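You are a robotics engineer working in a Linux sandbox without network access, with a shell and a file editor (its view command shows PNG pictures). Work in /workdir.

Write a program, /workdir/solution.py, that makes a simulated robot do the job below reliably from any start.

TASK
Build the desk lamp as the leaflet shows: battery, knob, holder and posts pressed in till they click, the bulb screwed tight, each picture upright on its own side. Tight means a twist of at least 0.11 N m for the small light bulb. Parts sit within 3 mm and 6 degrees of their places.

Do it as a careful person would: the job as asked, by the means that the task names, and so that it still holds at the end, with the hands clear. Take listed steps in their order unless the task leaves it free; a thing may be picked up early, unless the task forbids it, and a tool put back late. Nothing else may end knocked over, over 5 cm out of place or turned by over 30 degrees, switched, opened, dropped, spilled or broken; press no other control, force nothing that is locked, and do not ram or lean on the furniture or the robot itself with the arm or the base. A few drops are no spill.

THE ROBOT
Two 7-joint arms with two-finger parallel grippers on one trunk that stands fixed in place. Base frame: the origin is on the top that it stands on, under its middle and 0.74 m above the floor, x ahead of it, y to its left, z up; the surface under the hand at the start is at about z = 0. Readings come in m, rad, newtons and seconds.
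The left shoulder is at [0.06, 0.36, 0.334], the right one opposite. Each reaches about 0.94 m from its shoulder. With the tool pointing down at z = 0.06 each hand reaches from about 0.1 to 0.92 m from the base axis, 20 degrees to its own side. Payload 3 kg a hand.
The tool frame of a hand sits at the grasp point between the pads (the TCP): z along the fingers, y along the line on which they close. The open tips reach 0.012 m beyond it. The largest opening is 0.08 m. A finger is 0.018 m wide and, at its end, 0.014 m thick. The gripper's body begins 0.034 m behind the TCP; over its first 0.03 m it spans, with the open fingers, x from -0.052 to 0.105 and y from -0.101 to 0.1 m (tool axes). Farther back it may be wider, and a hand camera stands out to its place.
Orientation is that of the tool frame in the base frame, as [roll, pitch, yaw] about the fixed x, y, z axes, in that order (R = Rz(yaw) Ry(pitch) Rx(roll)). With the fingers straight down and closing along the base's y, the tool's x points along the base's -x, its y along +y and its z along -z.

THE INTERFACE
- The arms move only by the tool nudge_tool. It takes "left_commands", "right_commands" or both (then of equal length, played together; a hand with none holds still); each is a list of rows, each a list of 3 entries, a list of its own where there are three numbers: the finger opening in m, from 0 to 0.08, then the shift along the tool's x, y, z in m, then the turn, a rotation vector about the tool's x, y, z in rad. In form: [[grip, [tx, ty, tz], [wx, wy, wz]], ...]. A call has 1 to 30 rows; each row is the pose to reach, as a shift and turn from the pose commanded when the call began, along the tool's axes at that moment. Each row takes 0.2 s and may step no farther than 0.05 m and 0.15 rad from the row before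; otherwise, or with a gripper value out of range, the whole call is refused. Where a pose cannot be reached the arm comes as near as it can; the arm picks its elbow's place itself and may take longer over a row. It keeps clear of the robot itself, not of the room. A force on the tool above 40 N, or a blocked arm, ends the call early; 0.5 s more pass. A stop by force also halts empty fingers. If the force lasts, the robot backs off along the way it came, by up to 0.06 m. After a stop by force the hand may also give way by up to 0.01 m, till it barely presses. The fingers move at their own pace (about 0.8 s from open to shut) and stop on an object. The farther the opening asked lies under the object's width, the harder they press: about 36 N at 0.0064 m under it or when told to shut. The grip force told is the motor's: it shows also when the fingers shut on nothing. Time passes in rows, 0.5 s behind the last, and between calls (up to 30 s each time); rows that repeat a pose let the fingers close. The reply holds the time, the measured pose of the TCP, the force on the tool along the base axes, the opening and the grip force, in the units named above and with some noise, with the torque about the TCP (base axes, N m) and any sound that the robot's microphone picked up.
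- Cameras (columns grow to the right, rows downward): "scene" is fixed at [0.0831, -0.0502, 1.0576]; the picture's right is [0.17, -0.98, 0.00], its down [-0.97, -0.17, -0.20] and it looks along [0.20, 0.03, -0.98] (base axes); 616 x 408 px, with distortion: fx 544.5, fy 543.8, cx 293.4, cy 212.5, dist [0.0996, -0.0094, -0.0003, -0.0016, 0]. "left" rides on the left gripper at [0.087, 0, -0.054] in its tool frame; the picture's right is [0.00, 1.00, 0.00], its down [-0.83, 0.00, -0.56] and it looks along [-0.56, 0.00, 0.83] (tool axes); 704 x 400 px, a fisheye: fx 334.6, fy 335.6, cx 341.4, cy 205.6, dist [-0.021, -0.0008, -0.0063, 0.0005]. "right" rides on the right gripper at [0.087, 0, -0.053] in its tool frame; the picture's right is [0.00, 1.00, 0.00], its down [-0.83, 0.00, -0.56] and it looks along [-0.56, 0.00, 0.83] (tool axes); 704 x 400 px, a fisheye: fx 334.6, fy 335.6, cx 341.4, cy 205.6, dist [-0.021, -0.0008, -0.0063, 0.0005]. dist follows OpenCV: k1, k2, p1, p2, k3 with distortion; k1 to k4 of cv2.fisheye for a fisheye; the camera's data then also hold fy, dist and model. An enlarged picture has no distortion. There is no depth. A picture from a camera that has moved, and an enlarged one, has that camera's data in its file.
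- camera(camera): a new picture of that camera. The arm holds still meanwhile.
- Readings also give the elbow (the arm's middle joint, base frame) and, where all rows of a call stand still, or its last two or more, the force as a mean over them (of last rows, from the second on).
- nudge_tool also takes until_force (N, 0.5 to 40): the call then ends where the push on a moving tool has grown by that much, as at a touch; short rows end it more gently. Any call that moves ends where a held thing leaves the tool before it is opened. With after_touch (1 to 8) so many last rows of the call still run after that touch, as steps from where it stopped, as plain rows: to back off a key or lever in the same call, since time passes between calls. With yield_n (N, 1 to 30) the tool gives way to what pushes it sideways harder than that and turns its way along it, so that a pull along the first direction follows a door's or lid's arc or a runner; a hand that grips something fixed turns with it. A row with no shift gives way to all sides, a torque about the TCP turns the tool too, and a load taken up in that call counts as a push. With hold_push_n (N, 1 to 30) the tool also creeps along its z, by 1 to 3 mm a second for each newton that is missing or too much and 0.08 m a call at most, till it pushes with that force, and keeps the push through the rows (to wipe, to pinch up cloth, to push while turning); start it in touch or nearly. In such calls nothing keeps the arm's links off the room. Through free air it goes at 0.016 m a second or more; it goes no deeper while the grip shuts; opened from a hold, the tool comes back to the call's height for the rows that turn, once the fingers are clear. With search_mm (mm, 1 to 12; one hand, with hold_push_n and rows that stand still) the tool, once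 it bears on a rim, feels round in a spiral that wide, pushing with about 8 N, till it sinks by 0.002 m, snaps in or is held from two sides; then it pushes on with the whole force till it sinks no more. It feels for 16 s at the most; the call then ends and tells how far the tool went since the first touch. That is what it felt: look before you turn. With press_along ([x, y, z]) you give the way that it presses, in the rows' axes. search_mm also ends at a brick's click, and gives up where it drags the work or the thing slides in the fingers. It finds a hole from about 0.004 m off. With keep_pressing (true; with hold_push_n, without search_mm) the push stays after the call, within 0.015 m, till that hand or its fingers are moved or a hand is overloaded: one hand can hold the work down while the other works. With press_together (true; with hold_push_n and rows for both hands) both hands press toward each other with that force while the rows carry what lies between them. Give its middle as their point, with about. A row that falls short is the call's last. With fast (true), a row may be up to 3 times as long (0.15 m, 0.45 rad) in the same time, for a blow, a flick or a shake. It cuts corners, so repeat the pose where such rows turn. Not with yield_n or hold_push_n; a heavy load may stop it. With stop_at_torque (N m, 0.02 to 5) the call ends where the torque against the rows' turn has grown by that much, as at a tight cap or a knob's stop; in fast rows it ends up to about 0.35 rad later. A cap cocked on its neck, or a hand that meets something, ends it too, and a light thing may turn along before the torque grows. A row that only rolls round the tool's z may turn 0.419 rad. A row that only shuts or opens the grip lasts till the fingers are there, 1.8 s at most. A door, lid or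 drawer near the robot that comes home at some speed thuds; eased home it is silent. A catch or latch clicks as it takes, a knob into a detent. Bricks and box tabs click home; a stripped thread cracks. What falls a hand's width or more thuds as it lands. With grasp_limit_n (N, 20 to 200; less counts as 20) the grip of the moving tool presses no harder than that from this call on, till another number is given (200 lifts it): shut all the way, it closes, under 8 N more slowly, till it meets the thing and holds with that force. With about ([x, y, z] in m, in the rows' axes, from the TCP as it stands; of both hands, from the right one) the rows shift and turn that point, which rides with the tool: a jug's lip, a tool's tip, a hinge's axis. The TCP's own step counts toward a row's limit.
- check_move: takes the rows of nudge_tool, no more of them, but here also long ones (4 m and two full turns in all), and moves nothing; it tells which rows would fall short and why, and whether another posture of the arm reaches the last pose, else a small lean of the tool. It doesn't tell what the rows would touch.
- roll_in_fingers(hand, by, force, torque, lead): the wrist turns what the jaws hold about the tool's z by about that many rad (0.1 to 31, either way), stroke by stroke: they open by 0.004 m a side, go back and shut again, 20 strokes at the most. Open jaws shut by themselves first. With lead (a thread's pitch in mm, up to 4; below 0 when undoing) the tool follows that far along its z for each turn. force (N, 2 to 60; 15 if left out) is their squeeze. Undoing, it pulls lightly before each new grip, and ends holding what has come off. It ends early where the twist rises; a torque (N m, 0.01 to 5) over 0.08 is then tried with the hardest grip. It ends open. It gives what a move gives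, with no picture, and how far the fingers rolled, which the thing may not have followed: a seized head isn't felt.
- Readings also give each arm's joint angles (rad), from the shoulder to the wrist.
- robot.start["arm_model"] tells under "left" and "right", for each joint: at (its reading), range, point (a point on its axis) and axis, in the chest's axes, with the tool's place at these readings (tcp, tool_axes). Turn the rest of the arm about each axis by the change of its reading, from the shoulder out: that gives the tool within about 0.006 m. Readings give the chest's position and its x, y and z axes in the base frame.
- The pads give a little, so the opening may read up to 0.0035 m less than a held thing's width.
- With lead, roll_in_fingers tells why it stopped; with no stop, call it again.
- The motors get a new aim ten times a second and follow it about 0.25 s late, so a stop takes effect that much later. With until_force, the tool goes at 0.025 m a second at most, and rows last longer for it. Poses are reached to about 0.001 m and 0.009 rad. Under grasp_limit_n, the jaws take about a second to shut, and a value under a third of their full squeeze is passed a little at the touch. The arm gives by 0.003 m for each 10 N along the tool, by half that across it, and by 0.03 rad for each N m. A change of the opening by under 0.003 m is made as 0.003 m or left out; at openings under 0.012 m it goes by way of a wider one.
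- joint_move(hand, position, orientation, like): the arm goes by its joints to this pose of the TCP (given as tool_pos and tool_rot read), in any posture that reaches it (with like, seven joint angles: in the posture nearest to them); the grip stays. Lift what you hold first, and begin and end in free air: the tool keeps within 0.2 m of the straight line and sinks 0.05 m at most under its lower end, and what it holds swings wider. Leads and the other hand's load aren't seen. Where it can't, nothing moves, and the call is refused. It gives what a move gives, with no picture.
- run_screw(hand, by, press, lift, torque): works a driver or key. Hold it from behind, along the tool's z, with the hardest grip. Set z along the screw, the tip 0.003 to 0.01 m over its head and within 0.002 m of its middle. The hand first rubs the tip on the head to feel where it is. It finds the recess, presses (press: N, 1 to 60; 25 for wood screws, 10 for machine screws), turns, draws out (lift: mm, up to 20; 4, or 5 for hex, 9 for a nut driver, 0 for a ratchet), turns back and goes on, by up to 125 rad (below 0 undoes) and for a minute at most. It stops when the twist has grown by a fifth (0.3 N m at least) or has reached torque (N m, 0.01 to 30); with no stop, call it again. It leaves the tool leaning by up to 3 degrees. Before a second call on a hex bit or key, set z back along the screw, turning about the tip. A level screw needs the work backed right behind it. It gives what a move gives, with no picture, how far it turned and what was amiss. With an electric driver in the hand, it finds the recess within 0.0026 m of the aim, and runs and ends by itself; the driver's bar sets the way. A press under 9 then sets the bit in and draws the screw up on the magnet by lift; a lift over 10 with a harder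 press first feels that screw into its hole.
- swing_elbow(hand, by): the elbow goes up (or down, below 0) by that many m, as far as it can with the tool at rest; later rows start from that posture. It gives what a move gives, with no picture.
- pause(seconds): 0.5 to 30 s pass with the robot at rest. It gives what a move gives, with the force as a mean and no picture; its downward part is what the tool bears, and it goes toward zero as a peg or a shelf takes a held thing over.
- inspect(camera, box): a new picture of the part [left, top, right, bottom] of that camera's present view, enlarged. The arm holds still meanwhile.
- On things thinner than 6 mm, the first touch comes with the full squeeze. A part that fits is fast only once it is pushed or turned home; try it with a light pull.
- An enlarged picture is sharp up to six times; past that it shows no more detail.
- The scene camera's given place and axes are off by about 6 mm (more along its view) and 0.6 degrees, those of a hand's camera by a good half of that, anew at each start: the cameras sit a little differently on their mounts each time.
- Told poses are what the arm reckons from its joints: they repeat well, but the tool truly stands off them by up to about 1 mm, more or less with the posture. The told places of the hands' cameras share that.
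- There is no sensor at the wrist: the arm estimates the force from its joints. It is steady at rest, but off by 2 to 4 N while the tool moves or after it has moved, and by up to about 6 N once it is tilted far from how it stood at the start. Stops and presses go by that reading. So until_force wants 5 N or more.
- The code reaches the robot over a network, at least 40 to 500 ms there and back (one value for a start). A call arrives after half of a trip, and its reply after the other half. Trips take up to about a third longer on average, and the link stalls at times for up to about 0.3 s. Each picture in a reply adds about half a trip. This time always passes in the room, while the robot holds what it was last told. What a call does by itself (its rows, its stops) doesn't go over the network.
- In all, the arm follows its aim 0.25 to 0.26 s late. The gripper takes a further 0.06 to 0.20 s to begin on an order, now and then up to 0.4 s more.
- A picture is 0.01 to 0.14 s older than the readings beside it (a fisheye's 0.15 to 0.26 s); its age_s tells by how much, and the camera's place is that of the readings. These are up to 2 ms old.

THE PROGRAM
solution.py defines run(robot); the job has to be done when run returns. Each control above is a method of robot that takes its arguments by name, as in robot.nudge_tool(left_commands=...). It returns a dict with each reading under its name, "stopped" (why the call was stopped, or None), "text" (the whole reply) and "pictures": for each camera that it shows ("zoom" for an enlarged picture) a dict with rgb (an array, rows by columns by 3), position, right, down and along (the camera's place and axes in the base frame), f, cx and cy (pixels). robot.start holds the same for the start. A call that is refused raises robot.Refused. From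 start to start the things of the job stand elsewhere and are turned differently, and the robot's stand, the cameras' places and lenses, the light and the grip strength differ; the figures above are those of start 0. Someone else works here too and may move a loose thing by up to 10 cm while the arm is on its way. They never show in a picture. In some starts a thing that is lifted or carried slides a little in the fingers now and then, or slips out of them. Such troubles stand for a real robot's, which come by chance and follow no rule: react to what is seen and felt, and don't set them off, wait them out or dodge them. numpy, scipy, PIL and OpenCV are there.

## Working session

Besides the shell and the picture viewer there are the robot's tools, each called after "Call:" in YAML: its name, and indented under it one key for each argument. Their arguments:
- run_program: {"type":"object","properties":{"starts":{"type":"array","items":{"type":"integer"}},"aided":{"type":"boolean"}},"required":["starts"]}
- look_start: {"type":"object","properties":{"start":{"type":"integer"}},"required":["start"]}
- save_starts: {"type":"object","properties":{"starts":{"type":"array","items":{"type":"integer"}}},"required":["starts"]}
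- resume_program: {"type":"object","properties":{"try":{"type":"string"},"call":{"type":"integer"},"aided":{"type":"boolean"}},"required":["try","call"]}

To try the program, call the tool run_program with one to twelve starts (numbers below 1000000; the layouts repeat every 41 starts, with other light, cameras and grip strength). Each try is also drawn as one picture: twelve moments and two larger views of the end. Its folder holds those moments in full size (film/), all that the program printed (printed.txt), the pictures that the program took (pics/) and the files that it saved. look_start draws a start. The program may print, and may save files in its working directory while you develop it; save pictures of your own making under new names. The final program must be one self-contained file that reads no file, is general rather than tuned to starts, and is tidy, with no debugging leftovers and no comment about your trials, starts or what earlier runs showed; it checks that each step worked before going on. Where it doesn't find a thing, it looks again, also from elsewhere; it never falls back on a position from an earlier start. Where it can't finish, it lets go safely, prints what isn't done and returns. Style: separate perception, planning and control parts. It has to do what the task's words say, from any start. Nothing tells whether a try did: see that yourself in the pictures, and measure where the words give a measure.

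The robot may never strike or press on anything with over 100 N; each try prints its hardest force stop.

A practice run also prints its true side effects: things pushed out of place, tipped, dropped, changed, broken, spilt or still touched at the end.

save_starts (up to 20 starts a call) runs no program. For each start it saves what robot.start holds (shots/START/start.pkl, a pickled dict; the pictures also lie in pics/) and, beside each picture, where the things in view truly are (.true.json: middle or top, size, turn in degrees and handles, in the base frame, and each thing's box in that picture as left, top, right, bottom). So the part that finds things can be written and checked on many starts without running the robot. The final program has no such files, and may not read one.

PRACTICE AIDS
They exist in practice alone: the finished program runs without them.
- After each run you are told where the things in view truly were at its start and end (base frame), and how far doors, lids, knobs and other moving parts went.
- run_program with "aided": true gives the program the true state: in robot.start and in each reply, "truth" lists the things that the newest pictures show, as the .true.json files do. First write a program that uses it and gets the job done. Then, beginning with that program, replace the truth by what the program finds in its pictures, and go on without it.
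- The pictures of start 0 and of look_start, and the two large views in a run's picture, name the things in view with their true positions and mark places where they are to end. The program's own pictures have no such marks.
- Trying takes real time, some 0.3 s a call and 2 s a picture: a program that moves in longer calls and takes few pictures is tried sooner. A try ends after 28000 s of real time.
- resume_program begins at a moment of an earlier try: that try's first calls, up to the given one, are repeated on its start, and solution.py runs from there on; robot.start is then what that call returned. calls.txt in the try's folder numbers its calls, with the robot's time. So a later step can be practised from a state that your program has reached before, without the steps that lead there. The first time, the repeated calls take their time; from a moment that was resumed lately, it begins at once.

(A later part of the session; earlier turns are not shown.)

```bash
cd /workdir/dev; cat p7_control.py p8_scout.py
```

```text
# ======================================================================================
# Control: moving the arms and taking pictures
# ======================================================================================

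class Setback(Exception):
    """A step didn't work; it may be tried again. `weight` is how much patience it takes."""
    weight = 1


class Lost(Setback):
    """The named thing isn't where it was believed to be."""

    def __init__(self, name, how="isn't where it was"):
        super().__init__(f"the {name} {how}")
        self.name = name


class DeadEnd(Setback):
    """A search from all sides, or for any way on, has come to nothing."""
    weight = 4


class OutOfReach(Setback):
    """An arm couldn't follow its rows."""


class Link:
    """The connection to the robot, with its latest readings and the number of clicks heard so far."""

    def __init__(self, robot):
        self.robot, self.reading = robot, robot.start
        self.at_rest, self.clicks = True, 0

    def act(self, control, **arguments):
        try:
            reply = getattr(self.robot, control)(**arguments)
        except self.robot.Refused as refusal:
            raise Setback(f"{control} was refused: {refusal}") from refusal
        self.reading = {**self.reading, **reply}
        self.at_rest = control in ("pause", "inspect")
        self.clicks += any(sound in str(reply.get("heard")) for sound in ("snap", "click"))
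        return reply

    def rest(self):
        if not self.at_rest:
            self.act("pause", seconds=0.5)


class Arm:
    """One arm. `aim` is the tool pose from which the robot counts its rows.

    `part` is what it holds, and `load` that part's shape and pose in the tool frame."""

    WIDE, EMPTY, NO_LIMIT = 0.08, 1.0 * MM, 200

    def __init__(self, link, hand, chain):
        self.link, self.hand, self.chain = link, hand, chain
        self.aim, self.grip = self.pose, self.WIDE
        self.part, self.load, self.held_width = None, None, 0.0

    def read(self, name):
        return self.link.reading[f"{self.hand}_{name}"]

    @property
    def pose(self):
        pose = shift(*self.read("tool_pos"))
        pose[:3, :3] = Rotation.from_euler("xyz", self.read("tool_rot")).as_matrix()
        return pose

    @property
    def joints(self):
        return np.array(self.read("joint angles"))

    @property
    def width(self):
        return self.read("grip_width")

    @property
    def held(self):
        """The load in the room's frame."""
        return Thing(self.load.shape, self.pose @ self.load.pose)

    @property
    def grasp(self):
        return Grasp(inv(self.load.pose), self.width)

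    @property
    def bulk(self):
        balls = hand_spheres(self.width)
        return balls if self.load is None else np.vstack([balls, thing_spheres(self.load)])

    @property
    def fingers(self):
        return [Thing(FINGER, self.pose @ turn(z=side) @ shift(y=self.width / 2)) for side in (0, math.pi)]

    def hold(self, part, pose):
        self.part, self.load, self.held_width = part, Thing(part.shape, pose), self.width

    def forget_load(self):
        self.part = self.load = None

    def check_load(self):
        """Makes sure that what was held is still between the fingers."""
        if self.part and self.width < max(self.held_width - 0.003, self.EMPTY):
            self.link.act("pause", seconds=1.0)
            self.held_width, name = self.width, self.part.name
            if self.width < self.EMPTY:
                self.forget_load()
                raise Lost(name, "slipped out of the fingers")

    def _moved(self, reply, goal, options=()):
        fell_short = "out of reach" in reply["text"]
        self.aim = self.pose if reply["stopped"] or fell_short or "hold_push_n" in options else goal
        self.check_load()
        if fell_short:
            raise OutOfReach(f"the {self.hand} arm fell short")
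        if reply["stopped"] and not options:
            raise Setback(reply["stopped"])

    def play(self, poses, **options):
        """Runs the tool through the poses, one row each; tells whether it stopped short, as one of the options asks."""
        for first in range(0, len(poses), 30):
            batch = poses[first:first + 30]
            steps = [step_of(inv(self.aim) @ pose) for pose in batch]
            rows = [[self.grip, step[:3].tolist(), step[3:].tolist()] for step in steps]
            reply = self.link.act("nudge_tool", **{f"{self.hand}_commands": rows}, **options)
            self._moved(reply, batch[-1], options)
            if reply["stopped"]:
                return True
        return False

    def glide(self, goal, step=0.025, **options):
        """Takes the tool straight to a pose, by `step` a row."""
        move = step_of(inv(self.aim) @ goal)
        count = max(1, math.ceil(np.linalg.norm(move[:3]) / step), math.ceil(np.linalg.norm(move[3:]) / 0.1))
        return self.play([self.aim @ step_pose(move * k / count) for k in range(1, count + 1)], **options)

    def rise(self, height, step=0.025):
        self.glide(shift(z=height) @ self.aim, step)

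    def steer(self, goal, step=0.025, **options):
        """Glides from where the tool is measured to be, which takes out what it lags behind its aim."""
        self.link.rest()
        self.aim = self.pose
        return self.glide(goal, step, **options)

    def home_in(self, goal, tip):
        """Comes down onto a pose from just over it, again and again, till a point that rides with the tool stands true."""
        self.steer(shift(z=0.006) @ goal)
        for _ in range(4):
            self.play([shift(z=height) @ goal for height in (0.006, 0.006, 0.006, 0.003, 0.0)])
            self.link.rest()
            miss = (apply(self.pose, tip) - apply(goal, tip)) * (1, 1, 0)
            if np.linalg.norm(miss) < 0.35 * MM:
                return
            self.aim = shift(*0.7 * miss) @ self.aim

    def relax(self):
        """Takes off whatever push the tool is left with."""
        self.link.rest()
        self.glide(self.pose)

        self.grip = float(np.clip(opening, 0, self.WIDE))
        self.play([self.aim])

    def let_go(self, opening, away):
        self.forget_load()
        self.set_grip(opening)
        self.glide(away)

    def roll(self, angle, twist, lead):
        """Turns what stands between the open fingers along a thread; returns how far, and whether the twist rose."""
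        reply = self.link.act("roll_in_fingers", hand=self.hand, by=angle, torque=twist, lead=lead / MM)
        self.aim, self.grip = self.pose, self.width
        if reply["stopped"] and "twist" not in reply["stopped"]:
            raise Setback(reply["stopped"])
        return reply["fingers rolled"], bool(reply["stopped"])

    def wring(self, angle, squeeze, push):
        """Turns what stands between the open fingers while bearing down on it; returns the twist that was left."""
        opening, self.grip = self.grip, 0.0
        self.play([self.aim], grasp_limit_n=squeeze)
        self.play([self.aim @ turn(z=angle * share) for share in (0, 0, 0, 0, 0, 0.25, 0.5, 0.75, 1)], hold_push_n=push)
        loaded, self.grip = self.read("torque")[2], opening
        self.play([self.aim], grasp_limit_n=self.NO_LIMIT)
        return loaded - self.read("torque")[2]

    def swing(self, stops):
        """Goes by the joints through the postures, in legs short enough to stay on the planned way."""
        for stop in stops:
            start = self.joints
            legs = math.ceil(joint_span(start, stop) / 0.85)
            for q in np.linspace(start, stop, legs + 1)[1:]:
                goal = self.chain.tool_at(q)[0]
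                reply = self.link.act("joint_move", hand=self.hand, position=goal[:3, 3].tolist(), like=q.tolist(),
                                      orientation=Rotation.from_matrix(goal[:3, :3]).as_euler("xyz").tolist())
                self._moved(reply, goal)


class Eye:
    """A hand's camera. `mount` is its pose in the tool frame, put right by calibration."""

    def __init__(self, link, arm):
        self.link, self.arm = link, arm
        self.lens = link.robot.start["pictures"][arm.hand]
        told = shift(*self.lens["position"])
        told[:3, :3] = Rotation.from_matrix(np.c_[self.lens["right"], self.lens["down"], self.lens["along"]]).as_matrix()
        self.mount, self.balance = inv(arm.pose) @ told, None

    def box_round(self, points, margin):
        """The part of the fisheye picture that shows the points (camera frame), with a margin in px."""
        lens, across = self.lens, np.linalg.norm(points[:, :2], axis=1, keepdims=True)
        angle = np.arctan2(across, points[:, 2:])
        bent = angle * (1 + sum(k * angle ** (2 * n + 2) for n, k in enumerate(lens["dist"])))
        pixels = points[:, :2] / np.maximum(across, 1e-9) * bent * (lens["f"], lens["fy"]) + (lens["cx"], lens["cy"])
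        size = np.array(lens["rgb"].shape[1::-1])
        low = np.clip(pixels.min(0) - margin, size * (0.15, 0), size * (0.85, 1) - 60)
        high = np.clip(pixels.max(0) + margin, low + 60, size * (0.85, 1))
        return [int(v) for v in (*low, *high)]

    def snap(self, points, other):
        """A view of the given points of the room, or a wide one; the other arm's hand may be in the way."""
        self.link.rest()
        pose = self.arm.pose @ self.mount
        seen = box(1.4, 1.4, (1, 1)) if points is None else apply(inv(pose), points)
        picture = self.link.act("inspect", camera=self.arm.hand, box=self.box_round(seen, 12))["pictures"]["zoom"]
        view = View(picture, pose, self.balance, [*self.arm.fingers, *other.fingers, Thing(PALM, other.pose)])
        self.balance = view.balance
        return view


class Crew:
    """Both arms with their cameras, and what they know of the room."""

    BUMP = 10.0

    def __init__(self, robot):
        self.link = Link(robot)
        chains = {hand: Chain(robot.start, hand) for hand in HANDS}
        self.arms = {hand: Arm(self.link, hand, chains[hand]) for hand in HANDS}
        self.eyes = {hand: Eye(self.link, self.arms[hand]) for hand in HANDS}
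        self.world = World([chain.shoulder for chain in chains.values()])
        self.planner = Planner(self.world, chains)
        self.tactics = Tactics(self.planner)

    def body(self, hand):
        return self.planner.body(hand, self.arms[hand].joints, self.arms[hand].bulk)[0]

    def travel(self, hand, posture, alone=True):
        """Takes an arm to a posture along a free route; with `alone`, the other arm is parked first."""
        arm, other = self.arms[hand], self.arms[OTHER[hand]]
        if alone:
            self.park(other.hand)
        if np.abs(arm.joints - posture).max() < 0.04:
            return
        route = self.planner.route(hand, arm.joints, posture, arm.bulk, self.body(other.hand))
        if route is None:
            raise Setback(f"the {hand} arm finds no free way")
        if route.rise:
            arm.rise(route.rise, 0.03)
        arm.swing(route.stops)
        if route.fall and arm.glide(shift(z=-route.fall) @ arm.aim, until_force=self.BUMP):
            arm.rise(0.04)
            raise Setback(f"the {hand} hand met something on its way down")

    def return_to(self, hand, tool, posture):
        """Takes the tool to a pose in free air: straight if it is near, else by way of a posture near that pose."""
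        distance, angle = gap(self.arms[hand].pose, tool)
        if distance > 0.06 or angle > 0.1:
            self.travel(hand, posture)
        self.arms[hand].steer(tool)

    def park(self, hand):
        self.travel(hand, self.planner.homes[hand], alone=False)

    def look(self, hand, points=None):
        view = self.eyes[hand].snap(points, self.arms[OTHER[hand]])
        for arm in self.arms.values():
            arm.check_load()
        return view

    def vantages(self, hand, cameras, alone=True):
        other = None if alone else self.body(OTHER[hand])
        return self.tactics.vantages(hand, cameras, self.eyes[hand].mount, self.arms[hand].bulk, other)


# ======================================================================================
# Control: looking round, and keeping track of things
# ======================================================================================

UNSURVEYED = Shape(Solid(box((100, 800), 1100, (0, 270))),
                   bulk=[box((100, 560), 1100, (0, 135)), box((560, 800), 1100, (0, 270))])
LOOSE = {"base": BASE, "stand": FULL_STAND, "rack": FULL_RACK, "roof": ROOF,
         "battery": BATTERY, "knob": KNOB, "holder": HOLDER, "bulb": BULB}
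# Hand, the place that it looks at, and the azimuth and slant of its view.
SURVEYS = [
    [("right", (0.33, -0.25), 0.0, 0.0), ("right", (0.43, -0.05), 0.0, 0.2),
     ("left", (0.43, 0.1), 0.0, 0.2), ("left", (0.33, 0.33), 0.0, 0.0)],
    [("left", (0.2, 0.1), -1.6, 0.3), ("right", (0.2, -0.1), 1.6, 0.3),
     ("right", (0.42, -0.3), -1.2, 0.4), ("left", (0.42, 0.3), 1.2, 0.4)]]


class Scout:
    """Takes the cameras to where they are needed and puts what they show into the world."""

    def __init__(self, crew):
        self.crew, self.world = crew, crew.world

    def wide_views(self, survey):
        """Views of the table from high up; a hand that holds something leaves its share to the other."""
        views = []
        for hand, (x, y), azimuth, slant in survey:
            hand = OTHER[hand] if self.crew.arms[hand].part else hand
            cameras = [camera_pose((x, y, 0), distance, azimuth + more, slant)
                       for distance in (0.55, 0.5) for more in (0, 0.4, -0.4)]
            for _, _, posture in self.crew.vantages(hand, cameras)[:1]:
                self.crew.travel(hand, posture)
                views.append(self.crew.look(hand))
        return views

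    def search_table(self, shapes, needed):
        """Looks for the named shapes, from more sides if a needed one is missing; returns those found and the views."""
        views, found = [], {}
        for survey in SURVEYS:
            views += self.wide_views(survey)
            found |= find_things(views, {n: s for n, s in shapes.items() if n not in found}, list(found.values()))
            if not (missing := [name for name in needed if name not in found]):
                return found, views
        raise DeadEnd(f"not found: {', '.join(missing)}")

    def survey(self):
        """Calibrates the cameras on the lamp's base, then finds everything on the table."""
        self.world.put("unsurveyed", Thing(UNSURVEYED, np.eye(4)))
        for arm in self.crew.arms.values():
            arm.glide(shift(-0.05, 0, max(0.42 - arm.pose[2, 3], 0)) @ arm.aim, 0.045)
        base = self.search_table({"base": BASE}, ["base"])[0]["base"]
        for hand in HANDS:
            base = self.calibrate(hand, base)
        found, views = self.search_table(LOOSE, LOOSE)
        for name, thing in found.items():
            self.world.put(name, Thing(thing.shape.kind, thing.pose))
        for name, place in zip(POST_NAMES, STAND_PLACES):
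            self.world.put(name, Thing(POST, found["stand"].pose @ shift(*np.array(place) * MM)), "stand")
        self.world.right_wall = (right_edge(views) or self.world.right_wall) + 0.005
        if leaflet := find_leaflet(views):
            self.world.put("leaflet", leaflet)
        self.read_rack()
        self.world.take("unsurveyed")

    def resurvey(self, part, berths):
        """Looks over the table again, for what has gone astray and for whatever else has been moved.

        `berths` are the places that the part at hand may have fallen into, as poses in their carriers' frames."""
        world = self.world
        if part.name in world.astray:
            world.take(part.name)
        shapes = {name: shape if name == "rack" else world.whole(name).shape
                  for name, shape in LOOSE.items() if name in world.things and not world.carriers[name]}
        found, views = self.search_table(shapes, world.astray & shapes.keys())
        for name, thing in found.items():
            before = world.things[name]
            end_for_end = name == "rack" and thing.pose[:3, 0] @ before.pose[:3, 0] < 0
            pose = thing.pose @ turn(z=math.pi * end_for_end)
            if name in world.astray or np.linalg.norm(apply(pose, before.shape.corners) - before.corners, axis=1).min() > 0.008:
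                world.move(name, pose)
        if part.name in world.astray and not self.in_berth(part, berths):
            self.track_down(part, views)
        world.astray.clear()

    def in_berth(self, part, berths):
        """Looks whether a lost part stands in one of its berths."""
        for carrier, local in reversed(berths.items()):
            thing = Thing(part.shape, self.world.things[carrier].pose @ local)
            for view in self.close_views(thing, (0.55, 0.55)):
                pose, match = in_seat(view, thing, self.world.others(), LODGED)
                if match > 0.35 and np.linalg.norm((pose - thing.pose)[:2, 3]) < 0.008:
                    wedged = gap(pose, thing.pose)[1] > 0.15
                    self.world.put(part.name, *((Thing(part.shape, pose), None) if wedged else (thing, carrier)))
                    return True
        return False

    def track_down(self, part, views):
        """Follows up what wide views show of a lost part, and last of all looks into the lamp."""
        best, lamp = Find(0.0, None), self.world.things["base"].pose @ shift(0, LAMP_AXIS_Y * MM, 0.06)
        for survey, more in (([], []), (SURVEYS[1], [Thing(part.shape, lamp @ shift(*-part.shape.middle))])):
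            found = leads(self.wide_views(survey) or views, part.shape, self.world.others())
            for lead in [lead for lead in found if self.world.is_open(lead.middle)][:3] + more:
                best = max(best, self.make_out(lead), key=lambda find: find.score)
                if best.score > 0.55:
                    break
            if best.score > 0.35:
                return self.world.put(part.name, best.thing)
        raise DeadEnd(f"the {part.name} isn't to be found")

    def make_out(self, lead):
        """How a lost part lies near a lead; if that isn't where the cameras were aimed, it is looked at once more."""
        find = Find(0.0, lead)
        for _ in range(2):
            lead, views = find.thing, list(self.close_views(find.thing, (0.05, 0.65, 0.65, 0.65)))
            find = study(views, lead, self.world.others()) if views else find
            if find.score < 0.2 or np.linalg.norm(find.thing.middle - lead.middle) < 0.02:
                break
        return find if self.world.is_open(find.thing.middle) else Find(0.0, lead)

    def close_views(self, thing, slants, taken=()):
        """Yields a view of a thing at each slant, from sides that differ from each other and from the cameras `taken`."""
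        for slant in slants:
            cameras = [camera_pose(thing.middle, 0.2 + thing.shape.radius + farther, azimuth, slant + more)
                       for azimuth in np.arange(-3, 3.2, 0.4) for farther, more in ((0, 0), (0.06, -0.2))]
            options = [(cost + 3 * self.crew.tactics.hidden_share(camera[:3, 3], thing) + 5 * camera[2, 3]
                        - 2 * min([0.8] + [np.linalg.norm(camera[:3, 2] - other[:3, 2]) for other in taken]), hand, posture)
                       for hand in HANDS for cost, camera, posture in self.crew.vantages(hand, cameras)]
            for _, hand, posture in sorted(options, key=lambda option: option[0])[:1]:
                self.crew.travel(hand, posture)
                view = self.crew.look(hand, grown(thing, 0.025))
                taken = [*taken, view.pose]
                yield view

    def calibrate(self, hand, base):
        """Views the base from several sides and corrects the camera's mount by it; returns the base as measured."""
        cameras = [camera_pose(base.middle, distance, azimuth, slant) for azimuth in np.arange(-3, 3.2, 0.4)
                   for distance, slant in ((0.3, 0.05), (0.3, 0.35), (0.33, 0.6))]
        vantages, views = self.crew.vantages(hand, cameras), []
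        for count in (4, 3, 3):
            chosen = []
            for _ in range(min(count, len(vantages))):
                taken = [view.pose for view in views] + [camera for _, camera, _ in chosen]
                novelty = [min([gap(camera, c)[1] + 5 * gap(camera, c)[0] for c in taken], default=0) - 1.5 * cost
                           for cost, camera, _ in vantages]
                chosen.append(vantages.pop(int(np.argmax(novelty))))
            for _, _, posture in sorted(chosen, key=lambda vantage: vantage[2][6]):
                self.crew.travel(hand, posture)
                views.append(self.crew.look(hand, base.corners))
            if result := calibrate(views, base):
                self.crew.eyes[hand].mount = self.crew.eyes[hand].mount @ result[0]
                return Thing(BASE, result[1])
        raise Setback(f"the {hand} camera can't be calibrated")

    def read_rack(self):
        """Looks at the panels' faces to tell which is which."""
        rack, views = self.world.things["rack"], []
        cameras = [camera_pose(rack.middle, 0.42, yaw_of(rack.pose) + side + more, slant)
                   for side in (-math.pi / 2, math.pi / 2) for more in (0, 0.35, -0.35) for slant in (0.5, 0.75)]
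        options = [(cost + camera[2, 3] * 5, hand, posture) for hand in HANDS
                   for cost, camera, posture in self.crew.vantages(hand, cameras)]
        for _, hand, posture in sorted(options, key=lambda option: option[0])[:4]:
            self.crew.travel(hand, posture)
            views.append(self.crew.look(hand, rack.corners))
            rack = Thing(RACK, refine(views, rack, rack.pose, NEARLY, 0.005)[0])
            if panels := panels_in(rack, views):
                self.world.put("rack", rack)
                for name, thing in panels.items():
                    self.world.put(name, thing, "rack")
                return
        raise Setback("the panels can't be told apart")

    def locate(self, hand, name):
        """Measures, from where the hand is, a thing that should be near its known pose."""
        world, arm = self.world, self.crew.arms[hand]
        name = "rack" if world.carriers[name] == "rack" else name
        if name in ("base", "rack"):
            world.move(name, flat_pose(*world.things[name].pose[:2, 3], yaw_of(world.things[name].pose)))
        with_it = POST_NAMES if name == "base" and set(POST_NAMES) <= set(world.riders(name)) else []
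        thing = joined(*[world.things[each] for each in (name, *with_it)])
        blockers = world.others(name, *with_it) + ([arm.held] if arm.part else [])
        pose, match = settle(self.crew.look(hand, thing.corners), thing, NEARLY, 0.004, blockers)
        if match < 0.55 and thing.shape in STANCES and not world.carriers[name] and name != "rack":
            view = self.crew.look(hand, thing.middle + box(*[0.1 + thing.shape.radius] * 2, 0.02))
            find = spot(view, thing.shape, thing.middle, 0.06, blockers)
            if find.score > 0.5:
                closer = settle(self.crew.look(hand, find.thing.corners), find.thing, NEARLY, 0.003, blockers)
                pose, match = closer if closer[1] > match else (pose, match)
        if match < 0.3:
            raise Lost(name)
        world.move(name, pose)

    def gauge(self, hand):
        """Measures how the hand's load sits in its fingers; if it can't be made out, looks whether it has swung far round."""
        arm = self.crew.arms[hand]
        view = self.crew.look(hand, grown(arm.held, 0.004 + 0.2 * arm.load.shape.radius))
        pose, match = in_fingers(view, arm.held, arm.pose)
        if match < 0.45:
            swung = [Thing(arm.load.shape, arm.pose @ turn(y=0.4 * k) @ arm.load.pose) for k in (-3, -2, -1, 1, 2, 3)]
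            view = self.crew.look(hand, np.vstack([thing.corners for thing in swung]))
            other = max((in_fingers(view, thing, arm.pose) for thing in swung), key=lambda fit: fit[1])
            pose, match = other if other[1] > max(match + 0.15, 0.45) else (pose, match)
        if match > 0.3:
            arm.load.pose = inv(arm.pose) @ pose

    def gauge_across(self, hand):
        """Measures a hand's load with the other hand's camera, which can see it from the pads' side."""
        arm, other = self.crew.arms[hand], OTHER[hand]
        cameras = [camera_pose(arm.held.middle, 0.28, yaw_of(arm.pose) + side + more, slant)
                   for side in (-math.pi / 2, math.pi / 2) for more in (0, 0.5, -0.5, 1, -1) for slant in (0.8, 1.1)]
        for _, _, posture in sorted(self.crew.vantages(other, cameras, alone=False), key=lambda vantage: vantage[0])[:1]:
            self.crew.travel(other, posture, alone=False)
            pose, match = in_fingers(self.crew.look(other, grown(arm.held, 0.03)), arm.held, arm.pose, IN_OTHER_HAND)
            self.crew.park(other)
            if match > 0.4:
                thing = Thing(arm.load.shape, pose)
                pose, _ = refine([self.crew.look(hand, grown(thing, 0.01))], thing, arm.pose, IN_HAND, 0.002)
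                arm.load.pose = inv(arm.pose) @ pose

    def confirm(self, hand, name):
        """Makes sure that a part that was let go is in its seat; returns by how much its highest corner stands proud."""
        thing, others = self.world.things[name], self.world.others(name)
        first = self.crew.look(hand, grown(thing, 0.012))
        for view in itertools.chain([first], self.close_views(thing, (0.5, 0.5), [first.pose])):
            pose, match = in_seat(view, thing, others)
            off = inv(thing.pose) @ pose
            if match > 0.35 and np.linalg.norm(off[:2, 3]) < 0.0025 and gap(thing.pose, pose)[1] < 0.1:
                return off[2, 3] + max(0.0, lean_of(off) - 0.02) * np.linalg.norm(thing.shape.high[:2])
        self.world.take(name)
        raise Lost(name, "doesn't stand at its seat")
```

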